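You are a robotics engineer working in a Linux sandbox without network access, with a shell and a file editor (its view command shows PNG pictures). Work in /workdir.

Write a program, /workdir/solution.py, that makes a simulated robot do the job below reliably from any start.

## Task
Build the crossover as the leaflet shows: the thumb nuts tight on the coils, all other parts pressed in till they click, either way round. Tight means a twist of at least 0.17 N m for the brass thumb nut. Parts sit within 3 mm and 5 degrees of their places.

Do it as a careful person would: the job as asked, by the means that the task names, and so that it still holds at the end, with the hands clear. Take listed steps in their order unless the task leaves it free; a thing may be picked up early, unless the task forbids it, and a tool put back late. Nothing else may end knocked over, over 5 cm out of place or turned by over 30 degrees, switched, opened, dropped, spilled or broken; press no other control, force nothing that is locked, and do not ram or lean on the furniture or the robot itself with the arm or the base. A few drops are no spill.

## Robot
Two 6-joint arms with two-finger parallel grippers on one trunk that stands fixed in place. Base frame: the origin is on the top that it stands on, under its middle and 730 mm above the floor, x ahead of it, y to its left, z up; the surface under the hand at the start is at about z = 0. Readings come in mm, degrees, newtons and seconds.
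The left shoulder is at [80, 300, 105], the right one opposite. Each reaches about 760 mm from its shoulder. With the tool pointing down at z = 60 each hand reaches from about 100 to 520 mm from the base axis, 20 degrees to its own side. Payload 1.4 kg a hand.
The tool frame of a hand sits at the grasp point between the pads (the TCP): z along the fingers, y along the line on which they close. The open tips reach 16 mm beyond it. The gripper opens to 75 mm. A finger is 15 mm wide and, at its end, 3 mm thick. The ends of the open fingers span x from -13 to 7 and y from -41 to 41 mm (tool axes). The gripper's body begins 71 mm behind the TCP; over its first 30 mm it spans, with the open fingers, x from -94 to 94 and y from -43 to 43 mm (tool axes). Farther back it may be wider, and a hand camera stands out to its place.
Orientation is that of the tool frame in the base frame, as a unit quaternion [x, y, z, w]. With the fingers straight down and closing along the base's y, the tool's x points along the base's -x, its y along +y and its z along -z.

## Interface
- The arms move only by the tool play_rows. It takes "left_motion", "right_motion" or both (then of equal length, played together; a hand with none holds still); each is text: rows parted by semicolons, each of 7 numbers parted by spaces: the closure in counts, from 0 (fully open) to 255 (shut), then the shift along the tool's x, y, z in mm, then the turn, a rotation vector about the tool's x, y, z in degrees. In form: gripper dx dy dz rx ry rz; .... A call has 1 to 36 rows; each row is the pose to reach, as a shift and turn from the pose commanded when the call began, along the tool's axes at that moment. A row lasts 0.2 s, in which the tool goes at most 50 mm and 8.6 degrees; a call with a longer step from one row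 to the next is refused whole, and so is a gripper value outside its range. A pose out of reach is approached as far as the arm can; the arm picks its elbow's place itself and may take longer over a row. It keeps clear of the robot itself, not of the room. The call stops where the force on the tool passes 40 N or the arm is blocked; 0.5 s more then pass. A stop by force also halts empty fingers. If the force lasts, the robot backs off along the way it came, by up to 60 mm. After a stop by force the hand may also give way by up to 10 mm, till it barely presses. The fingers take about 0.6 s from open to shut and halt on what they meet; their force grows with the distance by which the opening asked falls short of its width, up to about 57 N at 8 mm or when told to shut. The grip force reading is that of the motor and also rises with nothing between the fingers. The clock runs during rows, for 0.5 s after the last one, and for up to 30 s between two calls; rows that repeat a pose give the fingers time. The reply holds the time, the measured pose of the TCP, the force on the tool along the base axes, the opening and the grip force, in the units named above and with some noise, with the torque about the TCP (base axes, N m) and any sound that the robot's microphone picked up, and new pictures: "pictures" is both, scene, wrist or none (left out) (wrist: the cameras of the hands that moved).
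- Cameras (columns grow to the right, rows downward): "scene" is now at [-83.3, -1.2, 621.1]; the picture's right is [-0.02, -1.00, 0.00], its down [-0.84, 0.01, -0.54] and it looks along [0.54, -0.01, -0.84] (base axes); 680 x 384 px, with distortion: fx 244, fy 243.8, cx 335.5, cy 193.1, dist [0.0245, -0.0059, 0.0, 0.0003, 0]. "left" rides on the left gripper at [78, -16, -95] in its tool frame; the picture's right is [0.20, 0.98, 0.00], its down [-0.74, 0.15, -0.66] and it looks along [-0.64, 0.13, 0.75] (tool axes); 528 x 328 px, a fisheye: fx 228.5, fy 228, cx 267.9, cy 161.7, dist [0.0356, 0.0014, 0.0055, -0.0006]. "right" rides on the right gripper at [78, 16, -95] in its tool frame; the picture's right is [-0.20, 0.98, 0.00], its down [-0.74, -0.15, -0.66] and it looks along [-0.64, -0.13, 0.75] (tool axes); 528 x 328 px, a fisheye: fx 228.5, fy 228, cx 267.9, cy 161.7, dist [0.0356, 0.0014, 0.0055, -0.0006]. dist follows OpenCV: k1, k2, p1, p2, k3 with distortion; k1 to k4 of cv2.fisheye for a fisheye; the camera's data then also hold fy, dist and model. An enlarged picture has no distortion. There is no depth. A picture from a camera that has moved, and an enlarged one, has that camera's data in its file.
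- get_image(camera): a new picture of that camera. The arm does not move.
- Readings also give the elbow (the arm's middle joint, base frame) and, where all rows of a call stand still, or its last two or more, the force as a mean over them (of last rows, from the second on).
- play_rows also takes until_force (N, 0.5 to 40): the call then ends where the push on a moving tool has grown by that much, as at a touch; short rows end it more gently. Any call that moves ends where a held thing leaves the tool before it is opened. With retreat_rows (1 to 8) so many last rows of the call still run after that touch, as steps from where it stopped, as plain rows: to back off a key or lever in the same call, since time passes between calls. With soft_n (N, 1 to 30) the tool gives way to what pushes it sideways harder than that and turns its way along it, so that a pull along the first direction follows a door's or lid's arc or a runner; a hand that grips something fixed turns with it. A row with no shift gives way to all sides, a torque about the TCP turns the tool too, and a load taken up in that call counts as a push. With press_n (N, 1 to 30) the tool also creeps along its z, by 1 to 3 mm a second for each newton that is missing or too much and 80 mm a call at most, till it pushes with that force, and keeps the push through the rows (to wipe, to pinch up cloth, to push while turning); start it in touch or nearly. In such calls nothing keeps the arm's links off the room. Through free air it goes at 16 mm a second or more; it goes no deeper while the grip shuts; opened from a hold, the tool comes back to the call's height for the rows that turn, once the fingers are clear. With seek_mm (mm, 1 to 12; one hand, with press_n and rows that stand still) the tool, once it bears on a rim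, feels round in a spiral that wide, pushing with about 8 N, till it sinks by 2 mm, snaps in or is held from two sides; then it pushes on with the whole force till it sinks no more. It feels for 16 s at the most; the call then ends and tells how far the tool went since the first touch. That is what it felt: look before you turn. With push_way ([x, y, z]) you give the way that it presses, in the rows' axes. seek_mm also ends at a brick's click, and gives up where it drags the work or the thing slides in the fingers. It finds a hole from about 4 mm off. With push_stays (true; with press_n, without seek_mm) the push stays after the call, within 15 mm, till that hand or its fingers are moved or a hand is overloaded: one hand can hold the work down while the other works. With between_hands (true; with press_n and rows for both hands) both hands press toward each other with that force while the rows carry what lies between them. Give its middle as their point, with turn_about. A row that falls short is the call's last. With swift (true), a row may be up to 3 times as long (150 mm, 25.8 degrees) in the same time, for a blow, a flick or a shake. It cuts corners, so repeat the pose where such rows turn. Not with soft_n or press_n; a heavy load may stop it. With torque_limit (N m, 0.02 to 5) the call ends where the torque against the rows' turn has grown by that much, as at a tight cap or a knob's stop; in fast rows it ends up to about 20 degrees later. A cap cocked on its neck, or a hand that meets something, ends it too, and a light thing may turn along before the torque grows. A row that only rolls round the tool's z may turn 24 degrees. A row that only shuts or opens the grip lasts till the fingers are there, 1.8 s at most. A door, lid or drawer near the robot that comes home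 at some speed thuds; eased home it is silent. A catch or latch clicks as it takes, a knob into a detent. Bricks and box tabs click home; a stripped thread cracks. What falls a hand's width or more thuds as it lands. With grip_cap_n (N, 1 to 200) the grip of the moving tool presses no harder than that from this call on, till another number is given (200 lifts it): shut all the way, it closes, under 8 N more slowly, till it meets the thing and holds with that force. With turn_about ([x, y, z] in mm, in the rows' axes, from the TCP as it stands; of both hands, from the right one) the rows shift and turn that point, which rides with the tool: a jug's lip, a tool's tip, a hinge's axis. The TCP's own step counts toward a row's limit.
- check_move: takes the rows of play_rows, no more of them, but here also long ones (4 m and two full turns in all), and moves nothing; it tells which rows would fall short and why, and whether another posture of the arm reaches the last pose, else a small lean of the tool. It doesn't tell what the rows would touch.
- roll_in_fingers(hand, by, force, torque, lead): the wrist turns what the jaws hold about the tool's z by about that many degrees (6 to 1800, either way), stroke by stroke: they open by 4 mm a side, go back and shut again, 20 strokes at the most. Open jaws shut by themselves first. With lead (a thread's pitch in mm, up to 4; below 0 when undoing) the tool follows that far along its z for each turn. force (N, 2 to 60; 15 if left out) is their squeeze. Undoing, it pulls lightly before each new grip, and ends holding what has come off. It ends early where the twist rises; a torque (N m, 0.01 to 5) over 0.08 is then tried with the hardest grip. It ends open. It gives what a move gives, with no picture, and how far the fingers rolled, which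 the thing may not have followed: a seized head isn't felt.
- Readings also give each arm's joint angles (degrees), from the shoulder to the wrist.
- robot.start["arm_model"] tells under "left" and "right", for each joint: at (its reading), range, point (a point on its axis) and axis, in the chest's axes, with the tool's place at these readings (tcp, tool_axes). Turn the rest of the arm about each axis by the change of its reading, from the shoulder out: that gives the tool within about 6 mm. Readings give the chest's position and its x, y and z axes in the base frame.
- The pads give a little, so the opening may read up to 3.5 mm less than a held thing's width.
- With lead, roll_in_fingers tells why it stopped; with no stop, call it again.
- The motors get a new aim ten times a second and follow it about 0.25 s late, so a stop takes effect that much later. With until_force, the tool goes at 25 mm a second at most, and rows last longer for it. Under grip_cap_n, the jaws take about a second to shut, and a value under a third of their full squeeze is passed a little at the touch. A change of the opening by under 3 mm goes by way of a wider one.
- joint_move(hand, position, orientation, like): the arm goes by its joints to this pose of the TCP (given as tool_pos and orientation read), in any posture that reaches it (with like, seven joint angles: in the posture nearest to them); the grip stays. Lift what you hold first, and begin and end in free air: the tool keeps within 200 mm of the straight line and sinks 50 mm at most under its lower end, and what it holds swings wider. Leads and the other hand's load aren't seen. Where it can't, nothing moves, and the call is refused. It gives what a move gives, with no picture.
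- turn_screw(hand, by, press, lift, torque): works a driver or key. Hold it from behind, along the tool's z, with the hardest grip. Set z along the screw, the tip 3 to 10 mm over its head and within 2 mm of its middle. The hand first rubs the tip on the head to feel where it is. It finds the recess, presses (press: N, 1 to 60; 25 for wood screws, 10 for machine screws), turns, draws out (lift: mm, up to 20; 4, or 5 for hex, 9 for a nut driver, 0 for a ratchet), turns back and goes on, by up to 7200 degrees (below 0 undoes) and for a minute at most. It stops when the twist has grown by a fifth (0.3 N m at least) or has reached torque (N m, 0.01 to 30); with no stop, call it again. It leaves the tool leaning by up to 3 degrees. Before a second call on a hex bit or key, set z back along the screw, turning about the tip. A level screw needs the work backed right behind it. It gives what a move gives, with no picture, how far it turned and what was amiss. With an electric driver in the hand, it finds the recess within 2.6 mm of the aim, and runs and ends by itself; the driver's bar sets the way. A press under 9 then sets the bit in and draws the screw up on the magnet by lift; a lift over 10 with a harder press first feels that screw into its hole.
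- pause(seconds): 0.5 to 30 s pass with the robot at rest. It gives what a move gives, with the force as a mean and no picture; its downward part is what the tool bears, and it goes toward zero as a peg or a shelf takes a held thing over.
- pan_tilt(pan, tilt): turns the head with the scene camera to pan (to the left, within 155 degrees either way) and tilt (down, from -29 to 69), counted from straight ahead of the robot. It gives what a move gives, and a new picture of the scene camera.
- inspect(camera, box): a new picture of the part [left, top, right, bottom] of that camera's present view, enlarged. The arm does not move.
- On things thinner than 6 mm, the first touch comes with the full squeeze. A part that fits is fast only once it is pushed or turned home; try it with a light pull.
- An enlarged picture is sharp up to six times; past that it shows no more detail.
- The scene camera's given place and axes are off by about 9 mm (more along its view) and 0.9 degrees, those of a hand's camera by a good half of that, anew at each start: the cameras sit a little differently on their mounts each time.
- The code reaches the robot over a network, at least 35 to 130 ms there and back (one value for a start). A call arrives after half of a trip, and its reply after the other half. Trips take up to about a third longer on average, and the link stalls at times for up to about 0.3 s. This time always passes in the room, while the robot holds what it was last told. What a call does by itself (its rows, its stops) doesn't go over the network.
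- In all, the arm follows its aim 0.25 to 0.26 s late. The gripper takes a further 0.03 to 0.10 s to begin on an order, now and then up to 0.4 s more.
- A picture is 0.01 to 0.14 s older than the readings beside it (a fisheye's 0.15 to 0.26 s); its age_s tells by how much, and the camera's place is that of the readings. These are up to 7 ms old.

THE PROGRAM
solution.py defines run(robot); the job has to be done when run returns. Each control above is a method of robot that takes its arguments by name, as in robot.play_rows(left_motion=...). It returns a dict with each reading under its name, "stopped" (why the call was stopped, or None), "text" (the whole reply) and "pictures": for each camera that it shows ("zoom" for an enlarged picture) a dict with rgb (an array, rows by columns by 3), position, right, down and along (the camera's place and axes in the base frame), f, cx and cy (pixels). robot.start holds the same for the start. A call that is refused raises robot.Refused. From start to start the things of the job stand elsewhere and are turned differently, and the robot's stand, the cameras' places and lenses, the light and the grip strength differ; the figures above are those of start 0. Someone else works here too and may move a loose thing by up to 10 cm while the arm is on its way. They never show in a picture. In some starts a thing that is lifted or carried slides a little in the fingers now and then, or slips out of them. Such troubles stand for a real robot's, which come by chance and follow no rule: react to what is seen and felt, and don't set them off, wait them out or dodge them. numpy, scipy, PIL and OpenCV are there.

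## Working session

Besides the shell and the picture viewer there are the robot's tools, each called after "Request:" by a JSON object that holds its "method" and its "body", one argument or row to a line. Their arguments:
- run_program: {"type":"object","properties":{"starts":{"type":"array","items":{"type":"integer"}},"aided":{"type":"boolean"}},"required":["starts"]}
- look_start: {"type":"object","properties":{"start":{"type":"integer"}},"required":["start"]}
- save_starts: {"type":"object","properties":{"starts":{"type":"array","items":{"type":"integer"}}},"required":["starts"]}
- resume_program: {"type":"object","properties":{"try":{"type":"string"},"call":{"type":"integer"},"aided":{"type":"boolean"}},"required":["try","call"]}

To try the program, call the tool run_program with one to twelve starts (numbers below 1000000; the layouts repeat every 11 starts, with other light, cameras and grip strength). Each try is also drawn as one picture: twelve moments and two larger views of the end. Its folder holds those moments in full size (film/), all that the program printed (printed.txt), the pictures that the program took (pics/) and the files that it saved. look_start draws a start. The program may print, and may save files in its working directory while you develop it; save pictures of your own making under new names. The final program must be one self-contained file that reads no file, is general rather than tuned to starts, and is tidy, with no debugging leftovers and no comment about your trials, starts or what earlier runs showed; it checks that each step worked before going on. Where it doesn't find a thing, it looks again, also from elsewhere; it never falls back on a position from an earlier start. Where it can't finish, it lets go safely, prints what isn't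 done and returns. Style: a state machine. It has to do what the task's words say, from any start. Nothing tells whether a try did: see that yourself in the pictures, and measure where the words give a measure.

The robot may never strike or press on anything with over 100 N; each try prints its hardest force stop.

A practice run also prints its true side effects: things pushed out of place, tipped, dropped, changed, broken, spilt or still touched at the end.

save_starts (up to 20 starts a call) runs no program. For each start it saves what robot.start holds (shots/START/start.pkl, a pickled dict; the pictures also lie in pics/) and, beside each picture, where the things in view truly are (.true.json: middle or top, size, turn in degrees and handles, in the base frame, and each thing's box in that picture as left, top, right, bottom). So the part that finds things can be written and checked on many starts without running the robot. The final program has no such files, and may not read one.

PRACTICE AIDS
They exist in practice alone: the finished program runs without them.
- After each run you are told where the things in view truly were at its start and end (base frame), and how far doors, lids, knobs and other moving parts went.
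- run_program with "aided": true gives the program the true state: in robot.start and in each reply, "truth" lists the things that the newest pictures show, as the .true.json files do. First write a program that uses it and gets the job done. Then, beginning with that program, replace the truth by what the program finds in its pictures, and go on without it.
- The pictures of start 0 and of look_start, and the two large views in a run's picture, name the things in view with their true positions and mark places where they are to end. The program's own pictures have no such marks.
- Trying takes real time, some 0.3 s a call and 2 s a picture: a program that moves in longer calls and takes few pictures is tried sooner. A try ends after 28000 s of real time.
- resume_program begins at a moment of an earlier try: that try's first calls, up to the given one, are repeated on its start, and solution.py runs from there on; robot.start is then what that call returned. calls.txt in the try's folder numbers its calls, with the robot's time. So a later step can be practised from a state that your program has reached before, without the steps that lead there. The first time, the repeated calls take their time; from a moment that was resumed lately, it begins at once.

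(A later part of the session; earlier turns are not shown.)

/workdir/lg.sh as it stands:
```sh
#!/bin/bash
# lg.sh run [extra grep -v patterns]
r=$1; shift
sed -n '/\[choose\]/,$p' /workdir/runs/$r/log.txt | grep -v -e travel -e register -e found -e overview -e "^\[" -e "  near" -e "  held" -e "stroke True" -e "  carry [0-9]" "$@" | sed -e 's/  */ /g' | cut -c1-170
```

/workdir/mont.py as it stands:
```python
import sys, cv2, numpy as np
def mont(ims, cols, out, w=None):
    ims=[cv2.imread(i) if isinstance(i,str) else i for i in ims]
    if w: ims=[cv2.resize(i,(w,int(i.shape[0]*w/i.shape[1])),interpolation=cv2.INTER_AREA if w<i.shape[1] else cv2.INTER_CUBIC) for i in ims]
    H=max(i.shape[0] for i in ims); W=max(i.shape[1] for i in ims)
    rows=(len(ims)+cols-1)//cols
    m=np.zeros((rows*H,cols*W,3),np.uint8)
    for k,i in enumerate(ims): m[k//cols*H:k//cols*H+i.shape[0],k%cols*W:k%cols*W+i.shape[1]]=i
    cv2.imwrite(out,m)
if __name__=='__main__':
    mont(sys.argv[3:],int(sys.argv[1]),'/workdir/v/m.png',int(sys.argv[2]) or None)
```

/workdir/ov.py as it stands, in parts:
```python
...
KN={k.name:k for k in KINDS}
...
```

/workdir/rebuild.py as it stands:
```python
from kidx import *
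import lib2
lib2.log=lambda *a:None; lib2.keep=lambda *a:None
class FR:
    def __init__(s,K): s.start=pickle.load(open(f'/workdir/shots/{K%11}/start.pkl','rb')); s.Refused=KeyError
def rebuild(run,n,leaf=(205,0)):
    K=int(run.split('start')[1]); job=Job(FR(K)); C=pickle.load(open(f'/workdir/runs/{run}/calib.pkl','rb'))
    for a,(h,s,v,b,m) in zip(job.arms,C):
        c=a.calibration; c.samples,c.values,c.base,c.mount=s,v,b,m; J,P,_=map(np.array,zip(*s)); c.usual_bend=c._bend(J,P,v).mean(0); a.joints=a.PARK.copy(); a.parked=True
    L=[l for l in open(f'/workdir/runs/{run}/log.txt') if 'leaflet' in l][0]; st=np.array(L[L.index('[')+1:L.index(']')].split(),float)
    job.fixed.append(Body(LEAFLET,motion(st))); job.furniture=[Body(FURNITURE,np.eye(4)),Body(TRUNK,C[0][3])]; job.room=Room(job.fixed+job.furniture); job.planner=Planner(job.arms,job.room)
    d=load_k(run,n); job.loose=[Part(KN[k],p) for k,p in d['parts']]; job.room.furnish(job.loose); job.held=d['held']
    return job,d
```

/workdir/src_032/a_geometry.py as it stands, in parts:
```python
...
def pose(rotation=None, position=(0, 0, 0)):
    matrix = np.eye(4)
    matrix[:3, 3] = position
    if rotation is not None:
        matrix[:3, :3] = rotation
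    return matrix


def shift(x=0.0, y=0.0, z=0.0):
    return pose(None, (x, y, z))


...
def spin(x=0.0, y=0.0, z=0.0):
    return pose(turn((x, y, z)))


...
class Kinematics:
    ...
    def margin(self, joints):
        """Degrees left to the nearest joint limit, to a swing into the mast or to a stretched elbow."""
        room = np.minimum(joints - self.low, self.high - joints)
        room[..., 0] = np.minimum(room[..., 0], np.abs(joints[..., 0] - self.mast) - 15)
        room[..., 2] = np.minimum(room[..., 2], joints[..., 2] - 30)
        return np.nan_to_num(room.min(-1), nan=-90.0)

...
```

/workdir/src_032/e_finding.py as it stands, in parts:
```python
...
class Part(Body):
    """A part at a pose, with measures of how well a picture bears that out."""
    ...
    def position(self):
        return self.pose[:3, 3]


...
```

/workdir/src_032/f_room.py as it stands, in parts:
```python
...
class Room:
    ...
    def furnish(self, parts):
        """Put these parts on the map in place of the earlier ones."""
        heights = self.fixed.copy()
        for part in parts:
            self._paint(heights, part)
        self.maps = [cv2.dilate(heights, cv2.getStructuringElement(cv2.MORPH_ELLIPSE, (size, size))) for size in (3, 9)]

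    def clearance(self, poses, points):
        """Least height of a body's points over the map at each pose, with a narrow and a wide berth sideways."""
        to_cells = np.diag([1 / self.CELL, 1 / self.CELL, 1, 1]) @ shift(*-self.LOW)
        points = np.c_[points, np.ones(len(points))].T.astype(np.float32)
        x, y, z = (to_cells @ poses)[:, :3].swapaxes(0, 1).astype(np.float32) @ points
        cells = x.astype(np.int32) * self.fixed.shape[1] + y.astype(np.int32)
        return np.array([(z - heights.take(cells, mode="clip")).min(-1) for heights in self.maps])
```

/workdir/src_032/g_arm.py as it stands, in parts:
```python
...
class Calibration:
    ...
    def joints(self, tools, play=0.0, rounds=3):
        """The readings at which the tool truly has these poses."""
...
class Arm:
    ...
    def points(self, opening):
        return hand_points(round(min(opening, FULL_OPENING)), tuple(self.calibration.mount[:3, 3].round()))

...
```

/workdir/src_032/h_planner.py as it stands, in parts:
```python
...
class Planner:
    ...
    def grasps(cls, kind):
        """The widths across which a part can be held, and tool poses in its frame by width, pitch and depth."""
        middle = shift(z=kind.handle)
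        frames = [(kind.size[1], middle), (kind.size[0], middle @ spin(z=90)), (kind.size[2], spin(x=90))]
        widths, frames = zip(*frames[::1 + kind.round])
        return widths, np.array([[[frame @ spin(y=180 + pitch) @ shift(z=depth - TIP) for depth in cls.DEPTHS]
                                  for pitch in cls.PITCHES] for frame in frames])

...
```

```bash
cd /workdir && cat src/a_geometry.py | sed -n 95,188p; cat src/c_things.py | sed -n 1,257p
```

```text
    delta = a @ inverse(b)
    return np.r_[apply(delta, pivot) - pivot, turn_vector(delta)]


def along_ray(matrix, eye, ray, level):
    """A pose moved on to a ray from an eye, at a given height."""
    return pose(matrix[:3, :3], eye + ray * (level - eye[2]) / ray[2])


def blend(a, b, share):
    return nudge(a, share * difference(b, a, a[:3, 3]), a[:3, 3])


class Kinematics:
    """Closed-form kinematics of one arm, taken from the robot's own arm model.

    The joints are swing, shoulder, elbow, wrist pitch, wrist yaw and roll.
    """

    JOINTS = [0, 1, 3, 4, 5, 6]

    def __init__(self, model, chest):
        self.at = np.array(model["at"])[self.JOINTS]
        self.low, self.high = np.array(model["range"])[self.JOINTS].T
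        self.points = apply(chest, np.array(model["point"])[self.JOINTS])
        self.axes = unit(np.array(model["axis"])[self.JOINTS] @ chest[:3, :3].T)
        tool_axes = Rotation.from_matrix(np.array(model["tool_axes"]).T).as_matrix()
        self.home = chest @ pose(tool_axes, model["tcp"])
        base, shoulder, elbow, pitch, yaw, roll = self.points
        wrist = roll + self.axes[5] * ((yaw - roll) @ self.axes[5])
        out = np.cross(self.axes[1], Z)
        self.base = np.r_[base[:2], shoulder[2]]
        self.shoulder_out = (shoulder - base) @ out
        links = np.array([elbow - shoulder, pitch - elbow, wrist - pitch])
        self.lengths = norm(links)
        self.wrist_in_tool = apply(inverse(self.home), wrist)
        self.signs = np.array([self.axes[0, 2], 1, 1, 1, -self.axes[4] @ out,
                               self.axes[5] @ self.home[:3, 2]]).round()
        self.zero = self.at - self.signs * self._angles(self.home[None])[0]
        self.mast = self.zero[0] + self.signs[0] * np.degrees(np.arctan2(-base[1], -base[0]))
        self.twists = np.zeros((6, 4, 4))
        self.twists[:, :3, :3] = np.cross(np.eye(3), self.axes[:, None])
        self.twists[:, :3, 3] = np.cross(self.points, self.axes)

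    def _angles(self, tools):
        rotation = tools[:, :3, :3]
        wrist = rotation @ self.wrist_in_tool + tools[:, :3, 3] - self.base
        swing = np.arctan2(wrist[:, 1], wrist[:, 0])
        out = np.stack([np.cos(swing), np.sin(swing), 0 * swing], 1)
        side = np.cross(Z, out)
        along = rotation[:, :, 2]
        yaw = -np.arcsin(np.clip((along * side).sum(1), -1, 1))
        dip = np.arctan2(-along[:, 2], (along * out).sum(1))
        back = -np.sin(dip)[:, None] * out - np.cos(dip)[:, None] * Z
        roll = np.arctan2(-(rotation[:, :, 1] * back).sum(1), (rotation[:, :, 0] * back).sum(1))
        upper, fore, hand = self.lengths
        reach = norm(wrist[:, :2]) - self.shoulder_out - hand * np.cos(dip)
        rise = wrist[:, 2] + hand * np.sin(dip)
        cosine = (reach ** 2 + rise ** 2 - upper ** 2 - fore ** 2) / (2 * upper * fore)
        bend = np.arccos(np.where(np.abs(cosine) <= 1, cosine, np.nan))
        lift = np.arctan2(rise, reach) + np.arctan2(fore * np.sin(bend), upper + fore * np.cos(bend))
        return np.degrees(np.stack([swing, -lift, bend, dip + lift - bend, yaw, roll], 1))

    def solve(self, tools):
        """Joint angles for one tool pose or a stack of them; NaN where out of reach."""
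        tools = np.asarray(tools)
        joints = self.zero + self.signs * self._angles(tools.reshape(-1, 4, 4))
        return joints.reshape(*tools.shape[:-2], 6)

    def margin(self, joints):
        """Degrees left to the nearest joint limit, to a swing into the mast or to a stretched elbow."""
        room = np.minimum(joints - self.low, self.high - joints)
        room[..., 0] = np.minimum(room[..., 0], np.abs(joints[..., 0] - self.mast) - 15)
        room[..., 2] = np.minimum(room[..., 2], joints[..., 2] - 30)
        return np.nan_to_num(room.min(-1), nan=-90.0)

    def _links(self, joints):
        """How each link has moved from its place in the model."""
        angles = np.radians(joints - self.at)[..., None, None]
        links = np.eye(4) + np.sin(angles) * self.twists + (1 - np.cos(angles)) * (self.twists @ self.twists)
        for joint in range(1, 6):
            links[..., joint, :, :] = links[..., joint - 1, :, :] @ links[..., joint, :, :]
        return links

    def tool(self, joints):
        return self._links(joints)[..., -1, :, :] @ self.home

    def levers(self, joints, point):
        """How fast a point of the tool moves with each joint, in mm to the radian."""
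        links = self._links(joints)
        place = links[..., -1:, :3, :] @ (self.home @ np.r_[point, 1])
        axes = (links[..., :3, :3] @ self.axes[..., None])[..., 0]
        pivots = (links[..., :3, :3] @ self.points[..., None])[..., 0] + links[..., :3, 3]
        return np.cross(axes, place - pivots)


# ----------------------------------------------------------------------------
# The kit. The board's frame lies in the middle of its top: x away from the
# robot, y to the left. A part's frame lies in its middle, z up.
# ----------------------------------------------------------------------------

PALETTE = {  # in shade, in plain light and in glare
    "mat": ((76, 79, 83), (113, 117, 125), (140, 145, 153)),
    "wood": ((72, 58, 45), (134, 113, 90), (225, 212, 195)),
    "board": ((20, 55, 34), (36, 80, 54), (70, 110, 85)),
    "trace": ((32, 80, 50), (52, 112, 72), (103, 150, 118)),
    "finger": ((32, 31, 31), (50, 49, 51), (79, 78, 77)),
    "bore": ((29, 18, 8), (62, 56, 46), (90, 84, 76)),
    "steel": ((70, 66, 60), (140, 141, 142), (229, 235, 245)),
    "brass": ((56, 44, 22), (120, 92, 40), (240, 211, 130)),
    "copper": ((68, 33, 13), (145, 75, 35), (255, 204, 152)),
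    "white": ((98, 93, 87), (200, 195, 188), (232, 230, 226)),
    "black": ((23, 22, 21), (42, 38, 34), (112, 110, 110)),
    "green": ((42, 78, 41), (71, 136, 75), (115, 190, 122)),
    "orange": ((131, 70, 32), (200, 104, 36), (250, 190, 150)),
    "yellow": ((100, 79, 20), (170, 138, 31), (248, 237, 169)),
    "blue": ((29, 49, 94), (46, 71, 128), (164, 182, 231)),
    "red": ((88, 27, 21), (135, 41, 37), (220, 154, 158)),
}
MATERIALS = list(PALETTE)
METALS = np.isin(MATERIALS, ("brass", "copper", "steel"))
MIRRORS = np.isin(MATERIALS, ("black", "steel"))  # they take on the tint of what is near


def colour_of(rgb):
    """Log brightness and two coordinates of hue, which count for more since shade leaves them alone."""
    basis = np.array([[1 / 3, 1 / 3, 1 / 3], [3 ** 0.5, 0, -3 ** 0.5], [-1, 2, -1]], np.float32)
    return np.log(np.asarray(rgb, np.float32) + 10) @ basis.T


SHADES = colour_of(list(PALETTE.values()))
COLOURS = SHADES[:, 1]

BOARD_SIZE, MAT_SIZE = (160, 310), (330, 740)
LEVELS = BOARD_TOP, MAT_TOP, TABLE_TOP = 0.0, -11.1, -22.1
WORK_LOW, WORK_HIGH = np.array([-290, -420]), np.array([290, 400])
TABLE_SIDES = (-420, 384)
STUDS = {"large coil": (40, 85), "medium coil": (40, 8), "small coil": (40, -60)}
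COILS = {"large coil": (29, 30), "medium coil": (24, 26), "small coil": (19, 22)}
RINGS = {"yellow": (-37, 95), "blue": (-37, 47), "red": (-37, 3), "black": (-37, -36)}
CANS = {"yellow": (17, 45), "blue": (14.5, 40), "red": (12, 35), "black": (10.5, 30)}
CLIPS = [(-40, -72), (-40, -105)]
TERMINALS = [(0, 139), (0, -139)]
FUSE_HOLDER = (48, -112)
STUD_END, RING_HEIGHT, WALL_HEIGHT = 11.0, 8.0, 6.0


def board_solids():
    solids = [box("board", BOARD_SIZE, -1.6, 0), box("wood", BOARD_SIZE, MAT_TOP, -1.6)]
    solids += [box("trace", (4.8, 240), 0, 0.03, (x, 0)) for x in (1.7, -68.2)]
    solids += [Drum("steel", 2.7, 0, 0.8, (72 * a, 147 * b)) for a in (-1, 1) for b in (-1, 1)]
    for name, (x, y) in STUDS.items():
        radius, height = COILS[name]
        solids += [Drum("brass", 3.1, height, height + STUD_END, (x, y)),
                   Drum("board", 3.0, 0, height, (x, y)),
                   Drum("white", radius + 1.5, 0, 0.06, (x - 0.25, y), radius - 0.2),
                   box("trace", (36, 4.8), 0, 0.03, (21, y))]
    for colour, (x, y) in RINGS.items():
        radius = CANS[colour][0] + 0.35
        solids += [Drum("white", radius + 4, 0, RING_HEIGHT, (x, y), radius),
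                   Drum(colour, radius, 0, 0.1, (x, y)), box("trace", (70, 4.8), 0, 0.03, (-33, y))]
    for (x, y), side in itertools.product(CLIPS, (-1, 1)):
        solids += [box("brass", (30, 2.4), 0, WALL_HEIGHT, (x, y + 7.65 * side)),
                   box("brass", (2.4, 8), 0, WALL_HEIGHT, (x + 25.6 * side, y))]
    sockets = [(*at, 36.9, 16.9) for at in TERMINALS] + [(*FUSE_HOLDER, 10.9, 28.9)]
    for (x, y, length, width), side in itertools.product(sockets, (-1, 1)):
        solids += [box("black", (length + 4, 2), 0, WALL_HEIGHT, (x, y + side * (width / 2 + 1))),
                   box("black", (2, width), 0, WALL_HEIGHT, (x + side * (length / 2 + 1), y))]
    return solids


def mat_solids():
    """The mat on its panel, with the cradle that holds the board."""
    length, width = np.array(MAT_SIZE) / 2

    def outline(inset, heights):
        corner = [(20 * np.cos(a) - 20 - inset, 20 * np.sin(a) - 20 - inset) for a in np.radians([0, 45, 90])]
        return [(a * (length + x), b * (width + y), z)
                for x, y in corner for a in (-1, 1) for b in (-1, 1) for z in heights]

    solids = [Hull("mat", outline(1.5, (MAT_TOP - 1, MAT_TOP))), Hull("wood", outline(0, (TABLE_TOP, MAT_TOP - 0.5)))]
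    for side in (-1, 1):
        solids += [box("black", (6, 124), MAT_TOP, MAT_TOP + 8, (84 * side, 0)),
                   box("black", (64, 6), MAT_TOP, MAT_TOP + 8, (0, 159 * side))]
    return solids


def table_solids():
    """The table over a dark floor."""
    right, left = TABLE_SIDES
    return [box("wood", (1200, left - right), TABLE_TOP - 20, TABLE_TOP, (100, (left + right) / 2)),
            box("black", (20000, 20000), -760, -750)]


def leaflet_solids():
    """A slanted card with its props. Its frame lies in the middle of its foot."""
    return [Hull("white", [(x, y, z) for y in (-211, 211) for x, z in ((0, 0), (0, 8), (146, 264), (146, 0))])]


def coil_solids(radius, height):
    top = height / 2
    return [Drum("white", radius, top - 1.5, top, bore=3.5), Drum("white", radius, -top, 1.5 - top, bore=3.5),
            Drum("copper", radius - 1.4, 1.5 - top, top - 1.5), Drum("bore", 3.5, 0.1 - top, top - 0.1)]


def nut_solids():
    return [Drum("brass", 12.15, -1.4, 9.1, bore=3.3), Drum("brass", 6.3, -6.8, -1.4),
            Drum("brass", 8.85, -9.5, -6.8, bore=3.3), Drum("bore", 3.3, -9.4, 9.0)]


def can_solids(colour, radius, height):
    top = height / 2
    return [barrel(colour, radius + 0.35, -top, top - 0.35, 0.55), Drum("steel", 0.47 * radius, top + 0.1, top + 0.2)]


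def resistor_solids():
    return [box("white", (38.6, 12), -8.5, 8.5, bevel=1.1),
            *(box("steel", (4.7, 12), -8.5, 8.5, (x, 0), 1.0) for x in (-21.65, 21.65))]


def terminal_solids():
    return [box("green", (36, 16), -10, 10, bevel=1.0),
            *(Drum("steel", 2.5, 10, 11.3, (x, 0)) for x in (-13.5, -4.5, 4.5, 13.5))]


def fuse_solids():
    return [box("orange", (27.4, 9.4), -5.1, 11, bevel=0.95), box("steel", (28, 10), -11, -5.1, bevel=0.9)]


@dataclass(eq=False)
class Kind:
    """A kind of part; handle is the height at which it is held.

    A two-faced part looks the same upside down, and a reversible one may also go in that way.
    """
    name: str
    size: tuple
    solids: list
    two_faced: bool = False
    reversible: bool = False
    handle: float = 0.0

    def __post_init__(self):
        self.round = self.size[0] == self.size[1]
        self.spins = np.array([spin(z=angle) for angle in range(0, 360, 15 if self.round else 180)])
        self.symmetries = np.concatenate([self.spins, self.spins @ spin(x=180)][:1 + self.reversible])
        self.points = np.vstack([solid.points for solid in self.solids])
        self.bound = norm(self.points).max()
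        self.colours = sorted({MATERIALS.index(solid.material) for solid in self.solids
                               if solid.material not in ("steel", "bore")})

    def rests(self, step, either_way):
        """The orientations in which it can lie on level ground; either_way takes top and bottom as the same."""
        bases = [(np.eye(4), True), (spin(x=90), False)]
        bases += [] if either_way else [(spin(x=180), True)]
        bases += [] if self.round else [(spin(y=90), False)]
        for base, axis_up in bases:
            period = step if axis_up and self.round else 180 if axis_up or either_way else 360
            for angle in range(0, period, step):
                yield spin(z=angle) @ base

    def tilt(self, orientation):
        """How far from upright it looks."""
        tilt = angle_between(orientation[:3, 2], Z)
        return min(tilt, 180 - tilt) if self.two_faced else tilt

    def twin(self, matrix, model):
        """Of the poses that look the same, the one nearest to a model."""
        if self.two_faced and matrix[:3, 2] @ model[:3, 2] < 0:
            matrix = matrix @ spin(x=180)
        relative = matrix[:3, :3].T @ model[:3, :3]
        angle = np.degrees(np.arctan2(relative[1, 0] - relative[0, 1], relative[0, 0] + relative[1, 1]))
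        return matrix @ spin(z=angle if self.round else 180 * round(angle / 180))

    def below(self, orientation):
        """How far it reaches below its middle."""
        return -(self.points @ orientation[2, :3]).min()

    def levelled(self, matrix, ground):
        """The pose that it falls into on level ground."""
        axes = np.vstack([matrix[:3, :3].T, -matrix[:3, :3].T])
        up = axes[axes[:, 2].argmax()]
        if self.round and abs(matrix[2, 2]) < 0.7:
            up = unit(Z - matrix[2, 2] * matrix[:3, 2])
        rotation = align(up, Z) @ matrix[:3, :3]
        return pose(rotation, (*matrix[:2, 3], ground + self.below(rotation)))


@dataclass(eq=False)
class Place:
    """Where a part is to end, and how far it slides in to get there."""
    kind: Kind
    at: tuple
    floor: float
    depth: float
    fixing: str
    heading: float = 0.0

    @property
    def pose(self):
        return shift(*self.at, self.floor + self.kind.size[2] / 2) @ spin(z=self.heading)

    @property
    def hover(self):
        """How far above its place a part is carried."""
        return self.depth + 14

    @property
    def push(self):
        """The force in newtons with which a part may land on the rim without turning in the fingers."""
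        return min(160 / self.kind.size[0], 7) if self.fixing == "click" else 1.5


def kit_places():
    """The places in the leaflet's order."""
    nut = Kind("thumb nut", (25, 25, 19), nut_solids(), handle=4.0)
    resistor = Kind("resistor", (48, 12, 17), resistor_solids(), two_faced=True)
    terminal = Kind("terminal block", (36, 16, 20), terminal_solids())
    fuse = Kind("fuse", (28, 10, 22), fuse_solids())
    places = []
    for name, (radius, height) in COILS.items():
        coil = Kind(name, (2 * radius, 2 * radius, height), coil_solids(radius, height), two_faced=True, reversible=True)
        places.append(Place(coil, STUDS[name], 0, height + STUD_END, "loose"))
    places += [Place(nut, STUDS[name], height, STUD_END, "thread") for name, (_, height) in COILS.items()]
    places += [Place(resistor, at, 0, WALL_HEIGHT, "click") for at in CLIPS]
    places += [Place(terminal, at, 0, WALL_HEIGHT, "click") for at in TERMINALS]
    places += [Place(fuse, FUSE_HOLDER, 0, WALL_HEIGHT, "click", 90)]
    for colour, (radius, height) in reversed(CANS.items()):
        can = Kind(f"{colour} capacitor", (2 * radius, 2 * radius, height), can_solids(colour, radius, height))
        places.append(Place(can, RINGS[colour], 0, RING_HEIGHT, "click"))
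    return places


def ground_level(point):
    """Height of the board, the mat or the table under a point."""
    for size, level in ((BOARD_SIZE, BOARD_TOP), (MAT_SIZE, MAT_TOP)):
        if (np.abs(point[:2]) < np.array(size) / 2).all():
            return level
    return TABLE_TOP


def uphill(point, radius):
    """The way towards a step in the ground near a point; zero if there is none."""
    ways = [turn((0, 0, angle)) @ X for angle in range(0, 360, 30)]
    rise = sum(ground_level(point + radius * way) * way for way in ways)
    return unit(rise) if norm(rise) > 1 else np.zeros(3)


BOARD, MAT, TABLE, LEAFLET = board_solids(), mat_solids(), table_solids(), leaflet_solids()
GROUND, PLACES = MAT + TABLE, kit_places()
KINDS = list(dict.fromkeys(place.kind for place in PLACES))
```

```bash
cd /workdir && ./lg.sh 032_start28 | sed -n '/resistor/,$p' | grep -v -e stroke -e snug | cut -c1-160 | awk 'NR>0' | grep -n -E "plan|seen|TROUBLE|thumb|home|MISS|size cue|entered|pressed" | tail -90; cat runs/032_start28/printed.txt
```

```text
77: thumb 24 [-3.33 -7.11 -3.79] False
78: plan resistor [ -40. -105. 8. 0. 180. 0.] right 12 27.0 [ -47. -105. 21. 0. -30. -0.] cost 27.6 False [-126. -130. 14. -54. -94. -42.]
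79: size cue resistor [ 1.3 -0.18 -1.16]
80: seen 0.84 0.98 [-2.79 -0.54 3.34] tilt 18.6
81: plan resistor [ -43. -106. 12. -3. -177. -29.] right 12 27.0 [ -51. -110. 25. 18. -29. -7.] cost 29.6 False [-126. -130. 14. -54. -94. -42.]
82: plan resistor [-126. -130. 13. -47. -81. -47.] left 12 27.0 [-130. -123. 27. -16. -27. -59.] cost 14.8 False [-126. 100. 3. 12. -12. 89.]
83: size cue resistor [ 0.11 -0.12 -0.19]
84: seen 0.87 0.94 [-11.09 24.12 -15.42] tilt 0.2
85: plan resistor [-137. -106. -3. -95. -153. 0.] left 12 27.0 [-140. -100. 9. -17. -27. -62.] cost 28.0 False [-126. 100. 14. 54. -94. 42.]
86: size cue resistor [-0.9 1.26 1.27]
87: seen 0.87 0.96 [-0.41 1.33 0.76] tilt 0.2
88: plan resistor [-138. -105. -2. -94. -153. -0.] left 12 27.0 [-140. -99. 10. -17. -27. -62.] cost 28.2 False [-126. 100. 14. 54. -94. 42.]
89: plan resistor [-126. 100. 13. 47. -81. 47.] left 12 27.0 [-130. 93. 27. 16. -27. 59.] cost 15.2 False [-126. 100. 3. 12. -12. 89.]
90: size cue resistor [-0.06 -0.18 0.16]
91: seen 0.86 0.99 [-0.9 4.88 0.17] tilt 90.0
92: plan resistor [-127. 105. 13. 49. -80. 49.] left 12 27.0 [-128. 104. 24. 4. -7. 63.] cost 19.5 False [-126. 100. 13. -69. -69. -69.]
93: plan resistor [-126. 100. 13. -69. -69. -69.] left 12 27.0 [-126. 113. 23. -41. 41. 83.] cost 13.8 False [-126. -55. 0. 8. -5. 120.]
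94: size cue resistor [-0.25 -0.49 -2.18]
95: seen 0.92 0.97 [-0.77 0.23 -1.11] tilt 89.9
96: plan resistor [-127. 100. 12. -70. -69. -70.] left 12 27.0 [-127. 109. 21. -35. 36. 84.] cost 14.2 False [-126. -55. 3. -23. 0. -178.]
97: plan resistor [-126. -55. -3. -0. -0. -180.] right 12 27.0 [-126. -55. 13. -0. -0. 0.] cost 1.7 True [ -40. -105. 8. 0. 0. 0.]
98: size cue resistor [-0.33 0.06 0.67]
99: seen 0.88 0.96 [-3.23 0.7 0.63] tilt 0.1
100: plan resistor [-129. -54. -2. 0. -0. 179.] right 12 27.0 [-129. -54. 14. 0. 0. -1.] cost 1.6 True [ -40. -105. 8. 0. 0. 0.]
105: entered -6.7 aim [0. 0.] offset [ 0.31 -0.57] True
106: home [ 0. 0.02 -0.07 0. 0.01 -0.02] True
107: thumb 12 [ 0.82 -0.23 -2.14] True
108: plan terminal block [ -61. -399. -14. 85. 35. 35.] right 36 51.0 [ -59. -401. 0. 3. 7. -45.] cost 21.9 False [-126. -55. -3. 52. -91. -91.]
109: plan terminal block [-217. -285. -12. 0. -0. 44.] None
110: size cue terminal block [ 0.32 -0.51 -1.64]
111: seen 0.88 0.82 [-0.79 1.2 -0.88] tilt 90.1
112: plan terminal block [ -61. -398. -15. 85. 35. 35.] right 36 51.0 [ -60. -400. 1. 3. 7. -45.] cost 22.2 False [-126. -55. -3. 52. -91. -91.]
113: plan terminal block [-126. -55. -3. 52. -91. -91.] left 36 51.0 [-132. -51. 9. -8. -29. -29.] cost 14.7 False [-126. 100. 0. 15. 0. -0.]
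114: plan terminal block [-217. -285. -12. 0. -0. 44.] right 16 31.0 [-213. -281. -2. -11. 29. 43.] cost 9.8 False [-126. -130. -1. 0. 0. -60.]
115: size cue terminal block [-0.21 0.02 1.99]
116: seen 0.93 0.9 [-0.37 0.41 1.44] tilt 0.2
117: plan terminal block [-217. -285. -11. -0. -0. 44.] None
118:TROUBLE there is no grasp for the terminal block
119: plan terminal block [-217. -285. -12. 0. -0. 44.] right 16 31.0 [-213. -281. -2. -11. 29. 43.] cost 10.0 False [-126. -130. -1. 0. -0. -60.]
120: plan terminal block [-126. -57. -3. 53. -91. -91.] left 36 51.0 [-132. -53. 9. -8. -29. -29.] cost 14.7 False [-126. 100. 0. 15. -0. 0.]
121: size cue terminal block [-0.19 0.02 1.99]
122: seen 0.93 0.89 [-0.46 0.46 1.4 ] tilt 0.2
123: plan terminal block [-217. -285. -11. -0. -0. 44.] None
124:TROUBLE there is no grasp for the terminal block
125: plan terminal block [-125. -57. -3. 52. -91. -91.] left 36 51.0 [-131. -53. 9. -8. -29. -29.] cost 14.7 False [-126. 100. 0. 15. -0. 0.]
126: plan terminal block [-217. -284. -11. -167. -67. 0.] None
127: size cue terminal block [-0.35 0.15 0.33]
128: seen 0.87 0.26 [-2. 0.46 0.36] tilt 90.0
129: plan terminal block [-127. -56. -3. 53. -90. -91.] left 36 51.0 [-133. -53. 10. -8. -29. -29.] cost 14.6 False [-126. 100. 0. 15. 0. -0.]
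130: plan terminal block [-126. 100. -1. 0. -0. -0.] left 16 31.0 [-126. 100. 15. 0. -0. -0.] cost 0.9 True [ 0. 139. 10. 0. 0. 0.]
131: plan terminal block [-217. -284. -11. -167. -67. 0.] None
132: size cue terminal block [ 0.22 0.07 -0.45]
133: seen 0.88 0.97 [-1.33 2.55 -0.13] tilt 0.1
134: plan terminal block [-127. 103. -1. -0. -0. 1.] left 16 31.0 [-127. 103. 15. -0. -0. 1.] cost 1.1 True [ 0. 139. 10. 0. 0. 0.]
139: entered -6.6 aim [0. 0.] offset [0.7 0.1] True
140: home [ 0.03 -0.12 -0.05 0.02 0.02 -0.03] True
141: thumb 12 [ 1.57 0.03 -1.31] True
142: plan terminal block [-217. -284. -11. -167. -67. 0.] None
143: plan terminal block [-217. -285. -12. 0. 0. 44.] right 16 31.0 [-213. -281. -2. -11. 29. 43.] cost 10.0 False [-126. -130. -1. 0. 0. -60.]
144: size cue terminal block [-0.19 0.03 1.74]
145: seen 0.92 0.9 [-0.06 0.3 1.08] tilt 0.2
146: plan terminal block [-217. -285. -11. -0. -0. 44.] None
147:TROUBLE there is no grasp for the terminal block
148: plan terminal block [-217. -284. -11. -167. -68. 0.] None
149: plan terminal block [-216. -285. -12. 0. -0. 44.] right 16 31.0 [-212. -281. -2. -11. 29. 43.] cost 10.0 False [-126. -130. -1. 0. 0. -60.]
150: size cue terminal block [-0.2 0.03 2.49]
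151: seen 0.93 0.91 [-0.73 0.68 1.72] tilt 0.0
152: plan terminal block [-217. -284. -10. -0. 0. 44.] None
153:TROUBLE there is no grasp for the terminal block
154: plan terminal block [-217. -285. -12. 0. 0. 44.] right 16 31.0 [-213. -281. -2. -11. 29. 43.] cost 10.0 False [-126. -130. -1. 0. -0. -60.]
155: size cue terminal block [-0.2 0.02 1.99]
156: seen 0.93 0.89 [-0.53 0.31 1.36] tilt 0.2
157: plan terminal block [-217. -285. -11. -0. -0. 44.] None
158:TROUBLE there is no grasp for the terminal block
159: plan terminal block [-217. -284. -11. -167. -68. 0.] None
160: plan terminal block [-216. -285. -12. -0. 0. -136.] right 16 31.0 [-212. -281. -2. -11. 29. 43.] cost 10.0 False [-126. -130. -1. -0. -0. 120.]
161: size cue terminal block [-0.23 0.03 2.49]
162: seen 0.93 0.89 [-1.17 0.38 1.65] tilt 0.2
163: plan terminal block [-217. -285. -10. 0. -0. -136.] None
164:TROUBLE there is no grasp for the terminal block
165: plan terminal block [-217. -285. -12. -0. 0. -136.] right 16 31.0 [-213. -281. -2. -11. 29. 43.] cost 10.0 False [-126. -130. -1. 0. -0. 120.]
166: size cue terminal block [-0.25 -0. 2.74]
167: seen 0.94 0.89 [-0.71 0.96 1.83] tilt 0.0
168: plan terminal block [-218. -284. -10. -0. -0. -136.] None
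169:TROUBLE there is no grasp for the terminal block
170: plan terminal block [-217. -284. -11. 67. -167. 0.] None
171: plan terminal block [ -9. 135. 25. -5. -9. 180.] left 16 31.0 [-14. 133. 40. 5. -18. -1.] cost 3.1 True [ 0. -139. 10. 0. 0. 0.]
172:TROUBLE the terminal block is not where it was
173: plan terminal block [ -12. 134. 28. 2. 5. -179.] left 16 31.0 [-16. 133. 43. 3. -16. 0.] cost 2.7 True [ 0. -139. 10. 0. 0. 0.]
174:TROUBLE the terminal block is not where it was
Fitted: the large coil at (40, 85).
Fitted: the medium coil at (40, 8).
grasp: the fingers are 0 mm apart on a part 38 mm wide
Fitted: the small coil at (40, -60).
Fitted: the thumb nut at (40, 85).
Fitted: the thumb nut at (40, 8).
Fitted: the thumb nut at (40, -60).
The resistor lies in its place but does not click, so it is taken to be upside down.
The resistor lies in its place but does not click, so it is taken to be upside down.
Fitted: the resistor at (-40, -72).
The resistor lies in its place but does not click, so it is taken to be upside down.
Fitted: the resistor at (-40, -105).
look: there is no grasp for the terminal block
look: there is no grasp for the terminal block
Fitted: the terminal block at (0, 139).
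look: there is no grasp for the terminal block
look: there is no grasp for the terminal block
look: there is no grasp for the terminal block
look: there is no grasp for the terminal block
look: there is no grasp for the terminal block
look: the terminal block is not where it was
look: the terminal block is not where it was
There is no terminal block that a hand can take.
Not done: the terminal block at (0, -139) is not fitted.
Not done: the fuse at (48, -112) is not fitted.
Not done: the black capacitor at (-37, -36) is not fitted.
Not done: the red capacitor at (-37, 3) is not fitted.
Not done: the blue capacitor at (-37, 47) is not fitted.
Not done: the yellow capacitor at (-37, 95) is not fitted.
```

```bash
cd /workdir && ls runs/032_start28 | head -20; ls shots/28 shots/6; ls shots/6/pics; python - <<'E'
import json,glob
for f in glob.glob('/workdir/shots/6/pics/*scene*.true.json'):
    for t in json.load(open(f)) if isinstance(json.load(open(f)),list) else json.load(open(f)).get('things',[]): print(str(t)[:220])
E
```

```text
calib.pkl
calls.txt
film
film.png
k001.pkl
k001_raw.png
k002.pkl
k002_raw.png
k003.pkl
k003_raw.png
k004.pkl
k004_raw.png
k005.pkl
k005_raw.png
k006.pkl
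k006_raw.png
k007.pkl
k007_raw.png
k008.pkl
k008_raw.png
shots/6:
pics
start.pkl
000_left.json
000_left.png
000_left.true.json
000_right.json
000_right.png
000_right.true.json
000_scene.json
000_scene.png
000_scene.true.json
{'name': 'large copper coil', 'centre': [194.0, 241.0, 26.0], 'size': [58.0, 58.0, 30.0], 'yaw': 16.0, 'tilt': 0, 'foot_top_z': [11.0, 41.0], 'box': [225, 228, 257, 259]}
{'name': 'medium copper coil', 'centre': [451.0, 395.0, 24.0], 'size': [48.0, 48.0, 26.0], 'yaw': 25.0, 'tilt': 0, 'foot_top_z': [11.0, 37.0], 'box': [198, 140, 221, 158]}
{'name': 'small copper coil', 'centre': [486.0, 198.0, 22.0], 'size': [38.0, 38.0, 22.0], 'yaw': 158.0, 'tilt': 0, 'foot_top_z': [11.0, 33.0], 'box': [280, 135, 295, 151]}
{'name': 'brass thumb nut', 'centre': [313.0, 384.0, 21.0], 'size': [25.0, 25.0, 19.0], 'yaw': 18.0, 'tilt': 0, 'foot_top_z': [11.0, 30.0], 'box': [189, 187, 202, 199]}
{'name': 'brass thumb nut', 'centre': [242.0, 75.0, 21.0], 'size': [25.0, 25.0, 19.0], 'yaw': 66.0, 'tilt': 0, 'foot_top_z': [11.0, 30.0], 'box': [318, 223, 330, 236]}
{'name': 'brass thumb nut', 'centre': [155.0, 87.0, 10.0], 'size': [25.0, 25.0, 19.0], 'yaw': 27.0, 'tilt': 0, 'foot_top_z': [0.0, 19.0], 'box': [307, 263, 319, 277]}
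{'name': 'ceramic resistor', 'centre': [547.0, -172.0, 9.0], 'size': [12.0, 48.0, 17.0], 'yaw': 20.0, 'tilt': 180, 'foot_top_z': [0.0, 17.0], 'box': [419, 133, 439, 143]}
{'name': 'ceramic resistor', 'centre': [180.0, -15.0, 16.0], 'size': [12.0, 48.0, 17.0], 'yaw': -101.0, 'tilt': 18, 'foot_top_z': [0.0, 32.0], 'box': [359, 249, 371, 274]}
{'name': 'green terminal block', 'centre': [296.0, -333.0, 8.0], 'size': [16.0, 36.0, 20.0], 'yaw': 45.0, 'tilt': 90, 'foot_top_z': [0.0, 16.0], 'box': [502, 216, 525, 234]}
{'name': 'green terminal block', 'centre': [140.0, -219.0, 10.0], 'size': [16.0, 36.0, 20.0], 'yaw': 134.0, 'tilt': 0, 'foot_top_z': [0.0, 20.0], 'box': [459, 280, 483, 303]}
{'name': 'orange blade fuse', 'centre': [197.0, -239.0, 22.0], 'size': [28.0, 10.0, 22.0], 'yaw': -78.0, 'tilt': 0, 'foot_top_z': [11.0, 33.0], 'box': [470, 257, 488, 267]}
{'name': 'yellow can capacitor', 'centre': [443.0, -254.0, 34.0], 'size': [34.0, 34.0, 45.0], 'yaw': -164.0, 'tilt': 0, 'foot_top_z': [11.0, 56.0], 'box': [460, 152, 481, 175]}
{'name': 'blue can capacitor', 'centre': [569.0, -263.0, 20.0], 'size': [29.0, 29.0, 40.0], 'yaw': 127.0, 'tilt': 0, 'foot_top_z': [0.0, 40.0], 'box': [457, 121, 473, 140]}
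{'name': 'red can capacitor', 'centre': [359.0, -187.0, 29.0], 'size': [24.0, 24.0, 35.0], 'yaw': -54.0, 'tilt': 0, 'foot_top_z': [11.0, 46.0], 'box': [437, 183, 452, 200]}
{'name': 'black can capacitor', 'centre': [268.0, -247.0, 26.0], 'size': [21.0, 21.0, 30.0], 'yaw': 43.0, 'tilt': 0, 'foot_top_z': [11.0, 41.0], 'box': [470, 221, 486, 238]}
{'name': 'circuit board', 'centre': [357.0, 65.0, 38.0], 'size': [310.0, 160.0, 53.0], 'yaw': -90.0, 'tilt': 0, 'foot_top_z': [11.0, 64.0], 'box': [261, 157, 401, 224]}ls: cannot access 'shots/28': No such file or directory
```

```bash
cd /workdir && grep -n "#[0-9]*$" runs/032_start28/log.txt | grep -E "found" | cut -c1-60,200-260 | head -20; python - <<'E'
import cv2,pickle
s=pickle.load(open('/workdir/shots/6/start.pkl','rb'))
im=s['pictures']['scene']['rgb']
cv2.imwrite('/workdir/v/m.png',cv2.resize(im[200:384,400:680,::-1],None,fx=4,fy=4,interpolation=cv2.INTER_CUBIC))
print(s['arm_model']['right']['point'])
E
```

```text
4:  found 15 of 15 [('large coil', [-163.0, 176.0, 4.0]), ('30.0, 133.0, -0.0]), ('red capacitor', [2.0, -253.0, 6.0]), (
163:  found 13 of 13 [('yellow capacitor', [87.0, -320.0, 11itor', [-89.0, -313.0, 4.0]), ('thumb nut', [-43.0, 320.0, -2
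587:  found 8 of 8 [('yellow capacitor', [87.0, -320.0, 11.0 block', [-61.0, -399.0, -14.0]), ('terminal block', [-217.0,
756:  found 7 of 7 [('yellow capacitor', [87.0, -320.0, 11.0 block', [-217.0, -285.0, -12.0]), ('terminal block', [-126.0
771:  found 7 of 7 [('yellow capacitor', [87.0, -320.0, 11.0 block', [-125.0, -57.0, -3.0]), ('terminal block', [-217.0, 
829:  found 6 of 6 [('yellow capacitor', [87.0, -320.0, 11.0 block', [-217.0, -285.0, -12.0]), ('fuse', [-160.0, -305.0, 
843:  found 6 of 6 [('yellow capacitor', [87.0, -320.0, 11.0 block', [-217.0, -284.0, -11.0]), ('fuse', [-160.0, -305.0, 
850:  found 6 of 6 [('yellow capacitor', [87.0, -319.0, 11.0[213.0, -328.0, -2.0]), ('terminal block', [-216.0, -285.0, -
864:  found 6 of 6 [('yellow capacitor', [87.0, -320.0, 11.0-160.0, -305.0, -0.0]), ('terminal block', [-217.0, -285.0, -
878:  found 6 of 6 [('yellow capacitor', [87.0, -320.0, 11.0-160.0, -305.0, -0.0]), ('terminal block', [-217.0, -284.0, -
899:  found 6 of 6 [('yellow capacitor', [87.0, -319.0, 11.0[213.0, -328.0, -2.0]), ('terminal block', [-216.0, -285.0, -
913:  found 6 of 6 [('yellow capacitor', [87.0, -320.0, 11.0-160.0, -305.0, -0.0]), ('terminal block', [-217.0, -285.0, -
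927:  found 6 of 6 [('yellow capacitor', [87.0, -320.0, 11.0-160.0, -305.0, -0.0]), ('terminal block', [-217.0, -284.0, -
934:  found 6 of 6 [('yellow capacitor', [87.0, -320.0, 11.0[214.0, -328.0, -2.0]), ('terminal block', [-9.0, 135.0, 25.0
945:  found 6 of 6 [('yellow capacitor', [87.0, -320.0, 11.0-160.0, -305.0, -0.0]), ('terminal block', [-12.0, 134.0, 28.
956:  found 5 of 6 [('yellow capacitor', [87.0, -320.0, 11.0-159.0, -305.0, -0.0])]  #211
[[60.0, -300.0, -40.9], [80.0, -299.8, 0.0], [80.0, -299.8, 0.0], [198.5, -299.0, 235.9], [450.3, -297.3, 251.6], [486.9, -297.0, 176.1], [446.0, -297.2, 142.4]]
```

View /workdir/v/m.png

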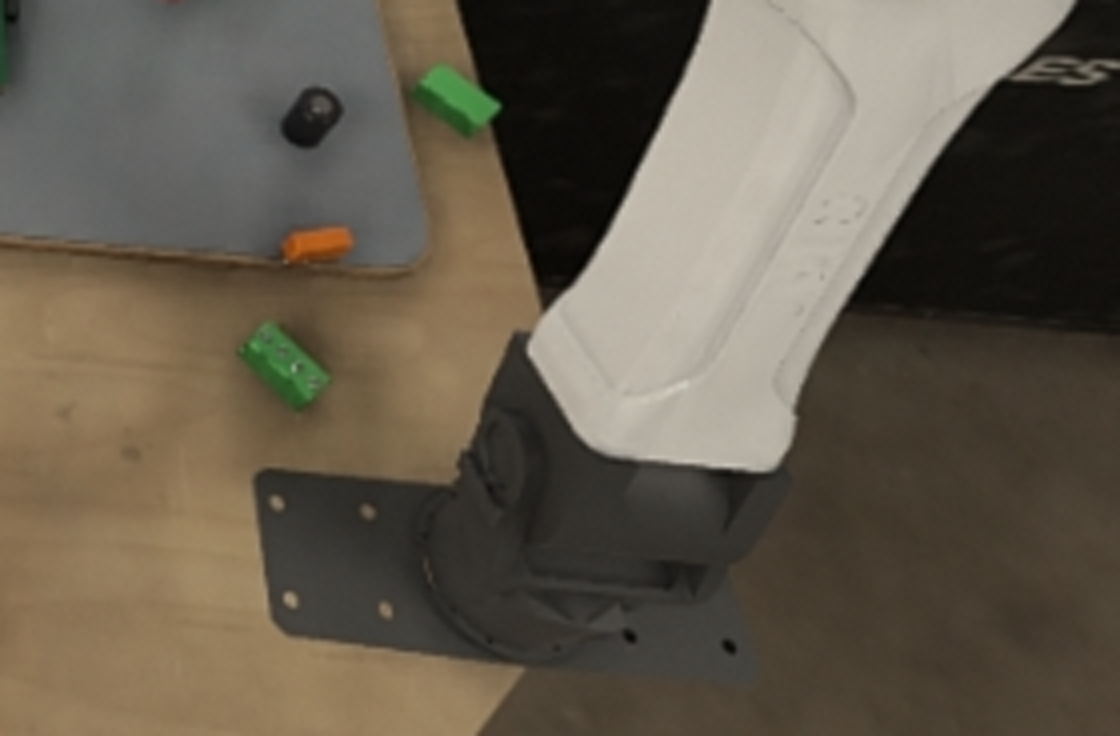

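```bash
cd /workdir && cat kidx.py lib2.py | head -40; cat > t.py <<'E'
from rebuild import *
job,d=rebuild('032_start28',211)
print([(p.kind.name,p.position.round()) for p in job.loose])
kind=KN['terminal block']
part=Part(kind,shift(-217,-285,-12)@spin(z=44))
job.loose=[p for p in job.loose if p.kind is not kind]
job.room.furnish(job.loose)
P=job.planner
widths,G=P.grasps(kind)
for arm in job.arms:
  print(arm.hand, arm.calibration.base[:3,3])
  for ax in (0,1):
    for s in (0,1):
        T=part.pose@kind.symmetries[s]@G[ax,:,1]
        ok=T[:,2,2]<-0.6
        T=T[ok]
        J=arm.calibration.joints(T)
        m=arm.margin(T); m2=arm.margin(shift(z=50)@T)
        c=job.room.clearance(T,arm.points(widths[ax]+15))
        for t,j,a,b,cc,p in zip(T,J,m,m2,c[0],P.PITCHES[ok]):
            if a>-5: print(ax,s,p,j.round(),round(a),round(b),round(cc,1), 'wrist',(t@(-40,0,-140,1))[:3].round(), 'sight',round(-t[2,:3]@arm.calibration.mount[:3,2],2))
E
OMP_NUM_THREADS=1 python t.py
```

```text
from ov import *
import os
def index(runs):
    out=[]
    for r in runs:
        for f in sorted(glob.glob(f'/workdir/runs/{r}/k*.pkl')):
            d=pickle.load(open(f,'rb')); out.append(dict(run=r,n=int(os.path.basename(f)[1:-4]),tag=d['tag'],kind=d['kind'],seated=d['seated'],free=d['held'] is None,ok=d['ok'],body=d['body']))
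    return out
from lib import *
for _f in sorted(glob.glob('/workdir/src/[b-z]_*.py')): exec(compile(open(_f).read(),_f,'exec'))
from mont import mont
def draw(view,body,others=(),sp=3,im=None,col=(255,0,255),z=1):
    if im is None: im=cv2.resize(np.ascontiguousarray(view.rgb[:,:,::-1]),None,fx=z,fy=z,interpolation=cv2.INTER_CUBIC)
    e=visible_edges(view,body,list(others),sp)
    for p,c in zip(e.pixels,~e.sure):
        q=(p+.5)*z-.5; im[int(round(q[1])),int(round(q[0]))]=(255,255,0) if c else col
    return im
[('yellow capacitor', array([  87., -320.,   11.])), ('blue capacitor', array([ 214., -329.,   -2.])), ('red capacitor', array([   3., -253.,    6.])), ('black capacitor', array([ -88., -313.,    4.])), ('fuse', array([-159., -305.,   -0.])), ('large coil', array([40., 85., 15.])), ('medium coil', array([40.,  8., 13.])), ('small coil', array([ 40., -60.,  11.])), ('thumb nut', array([40., 85., 40.])), ('thumb nut', array([40.,  8., 36.])), ('thumb nut', array([ 40., -60.,  32.])), ('resistor', array([-40., -72.,   8.])), ('resistor', array([ -40., -105.,    8.])), ('terminal block', array([  0., 139.,  10.]))]
left [-348.8   -57.49  -22.1 ]
0 0 0.0 [ 75.  60.  37.  84.  86. 120.] -2 -90 -120.2 wrist [-188. -257.  141.] sight 0.77
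0 0 7.5 [ 73.  53.  51.  72.  79. 118.] 0 0 -96.3 wrist [-174. -244.  134.] sight 0.84
0 0 15.0 [ 71.  49.  61.  63.  73. 117.] 1 1 -70.7 wrist [-161. -231.  125.] sight 0.91
0 0 22.5 [ 68.  47.  69.  55.  65. 115.] 3 3 -50.0 wrist [-148. -219.  114.] sight 0.95
0 0 30.0 [ 66.  45.  76.  48.  58. 115.] 3 3 -37.5 wrist [-137. -208.  101.] sight 0.98
0 0 37.5 [ 65.  45.  81.  40.  51. 115.] 3 3 3.8 wrist [-127. -198.   85.] sight 0.99
0 0 45.0 [ 63.  45.  86.  32.  44. 116.] 2 3 -8.0 wrist [-119. -190.   68.] sight 0.99
0 0 52.5 [ 62.  46.  90.  24.  37. 117.] 1 1 -24.3 wrist [-112. -184.   49.] sight 0.96
0 1 -52.5 [ 68.  43.  78.  35.  41. -56.] 18 18 -18.7 wrist [-147. -218.  113.] sight -0.03
0 1 -45.0 [ 70.  45.  71.  44.  48. -57.] 16 16 0.5 wrist [-160. -229.  124.] sight 0.1
0 1 -37.5 [ 73.  48.  62.  53.  55. -57.] 14 14 4.6 wrist [-173. -242.  134.] sight 0.23
0 1 -30.0 [ 75.  53.  52.  62.  62. -57.] 11 6 -60.2 wrist [-187. -256.  141.] sight 0.35
0 1 -22.5 [ 77.  60.  37.  74.  69. -56.] 7 -90 -71.7 wrist [-201. -270.  145.] sight 0.47
1 1 -52.5 [ 88.  32.  98.   8. 119.  31.] -2 -2 -126.0 wrist [-284. -215.  113.] sight -0.03
1 1 -45.0 [ 86.  35.  89.  21. 114.  33.] 0 0 -131.9 wrist [-273. -228.  124.] sight 0.1
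1 1 -37.5 [ 84.  39.  79.  34. 109.  34.] 2 2 -136.7 wrist [-260. -241.  134.] sight 0.23
1 1 -30.0 [ 83.  45.  66.  47. 104.  34.] 4 4 -140.9 wrist [-246. -255.  141.] sight 0.35
1 1 -22.5 [81. 53. 50. 61. 99. 34.] 5 2 -141.2 wrist [-232. -269.  145.] sight 0.47
right [-348.8   -57.49  -22.1 ]
0 0 -37.5 [ 44. -78. 163.  60.  90.   0.] 9 16 -160.2 wrist [-261. -328.  134.] sight 0.23
0 0 -30.0 [ 44. -65. 160.  57.  90.   0.] 15 23 -154.6 wrist [-247. -314.  141.] sight 0.36
0 0 -22.5 [ 44. -52. 157.  55.  90.   0.] 18 23 -143.9 wrist [-233. -300.  145.] sight 0.47
0 0 -15.0 [ 44. -41. 153.  55.  90.   0.] 22 21 -138.1 wrist [-218. -286.  146.] sight 0.58
0 0 -7.5 [ 44. -30. 149.  56.  90.   0.] 26 20 -125.0 wrist [-203. -271.  145.] sight 0.68
0 0 0.0 [ 44. -20. 145.  58.  90.   0.] 30 17 -110.8 wrist [-188. -257.  141.] sight 0.77
0 0 7.5 [ 44. -11. 140.  60.  90.   0.] 28 15 -95.9 wrist [-174. -244.  134.] sight 0.85
0 0 15.0 [ 44.  -2. 136.  63.  90.   0.] 25 12 -60.4 wrist [-161. -231.  125.] sight 0.91
0 0 22.5 [ 44.   6. 132.  67.  90.   0.] 22 9 -50.2 wrist [-148. -219.  114.] sight 0.95
0 0 30.0 [ 44.  14. 128.  70.  90.   0.] 18 6 6.2 wrist [-137. -208.  101.] sight 0.98
0 0 37.5 [ 44.  22. 123.  74.  90.   0.] 14 3 3.8 wrist [-127. -198.   85.] sight 0.99
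0 0 45.0 [ 44.  30. 119.  78.  90.   0.] 10 0 -8.0 wrist [-119. -190.   68.] sight 0.99
0 0 52.5 [ 44.  37. 116.  82.  90.   0.] 6 -4 -24.3 wrist [-112. -184.   49.] sight 0.96
0 1 37.5 [-138.  -37.  172.   84.   93.   -2.] 3 -15 -177.6 wrist [-307. -372.   85.] sight 0.99
0 1 45.0 [-138.  -16.  173.   70.   92.   -1.] 2 -7 -187.0 wrist [-315. -380.   68.] sight 0.99
0 1 52.5 [-137.    4.  172.   58.   92.   -0.] 3 2 -203.3 wrist [-322. -386.   49.] sight 0.96
1 0 -30.0 [  21.  -26.  149.   71.   64. -116.] 2 2 -140.9 wrist [-188. -315.  141.] sight 0.36
1 0 -22.5 [  32.  -31.  150.   68.   70. -103.] 15 8 -144.5 wrist [-202. -301.  145.] sight 0.47
1 0 -15.0 [ 43. -34. 150.  65.  77. -91.] 23 10 -146.6 wrist [-216. -286.  146.] sight 0.58
1 0 -7.5 [ 55. -34. 150.  64.  84. -79.] 25 12 -146.0 wrist [-231. -271.  145.] sight 0.68
1 0 0.0 [ 66. -31. 150.  62.  91. -68.] 20 13 -145.9 wrist [-245. -256.  141.] sight 0.77
1 0 7.5 [ 75. -26. 150.  62.  98. -59.] 11 12 -145.3 wrist [-258. -242.  134.] sight 0.85
1 0 15.0 [ 82. -19. 148.  61. 103. -51.] 4 4 -138.3 wrist [-271. -229.  125.] sight 0.91
1 0 22.5 [ 88. -11. 147.  62. 107. -44.] -2 -1 -136.6 wrist [-283. -216.  114.] sight 0.95
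1 1 -30.0 [ 68. -26. 149.  71. 117. 116.] 2 2 -140.9 wrist [-246. -255.  141.] sight 0.36
1 1 -22.5 [ 57. -32. 150.  68. 111. 104.] 14 8 -141.2 wrist [-232. -269.  145.] sight 0.47
1 1 -15.0 [ 45. -35. 150.  65. 105.  91.] 23 10 -144.4 wrist [-218. -284.  146.] sight 0.58
1 1 -7.5 [ 34. -34. 151.  64.  97.  79.] 24 12 -144.8 wrist [-203. -299.  145.] sight 0.68
1 1 0.0 [ 23. -31. 150.  62.  90.  69.] 25 13 -145.9 wrist [-189. -314.  141.] sight 0.77
1 1 7.5 [ 14. -26. 150.  62.  83.  59.] 25 13 -146.4 wrist [-176. -328.  134.] sight 0.85
1 1 15.0 [  6. -19. 149.  61.  78.  51.] 26 13 -140.9 wrist [-163. -341.  125.] sight 0.91
1 1 22.5 [  1. -11. 147.  62.  74.  44.] 27 12 -145.8 wrist [-151. -354.  114.] sight 0.95
1 1 30.0 [ -4.  -2. 146.  62.  71.  38.] 26 11 -143.4 wrist [-140. -365.  101.] sight 0.98
1 1 37.5 [ -7.   7. 143.  63.  68.  32.] 25 11 -140.7 wrist [-130. -375.   85.] sight 0.99
1 1 45.0 [-10.  16. 141.  65.  66.  27.] 23 9 -134.6 wrist [-122. -383.   68.] sight 0.99
1 1 52.5 [-12.  24. 138.  67.  64.  22.] 21 8 -31.4 wrist [-116. -390.   49.] sight 0.96
```

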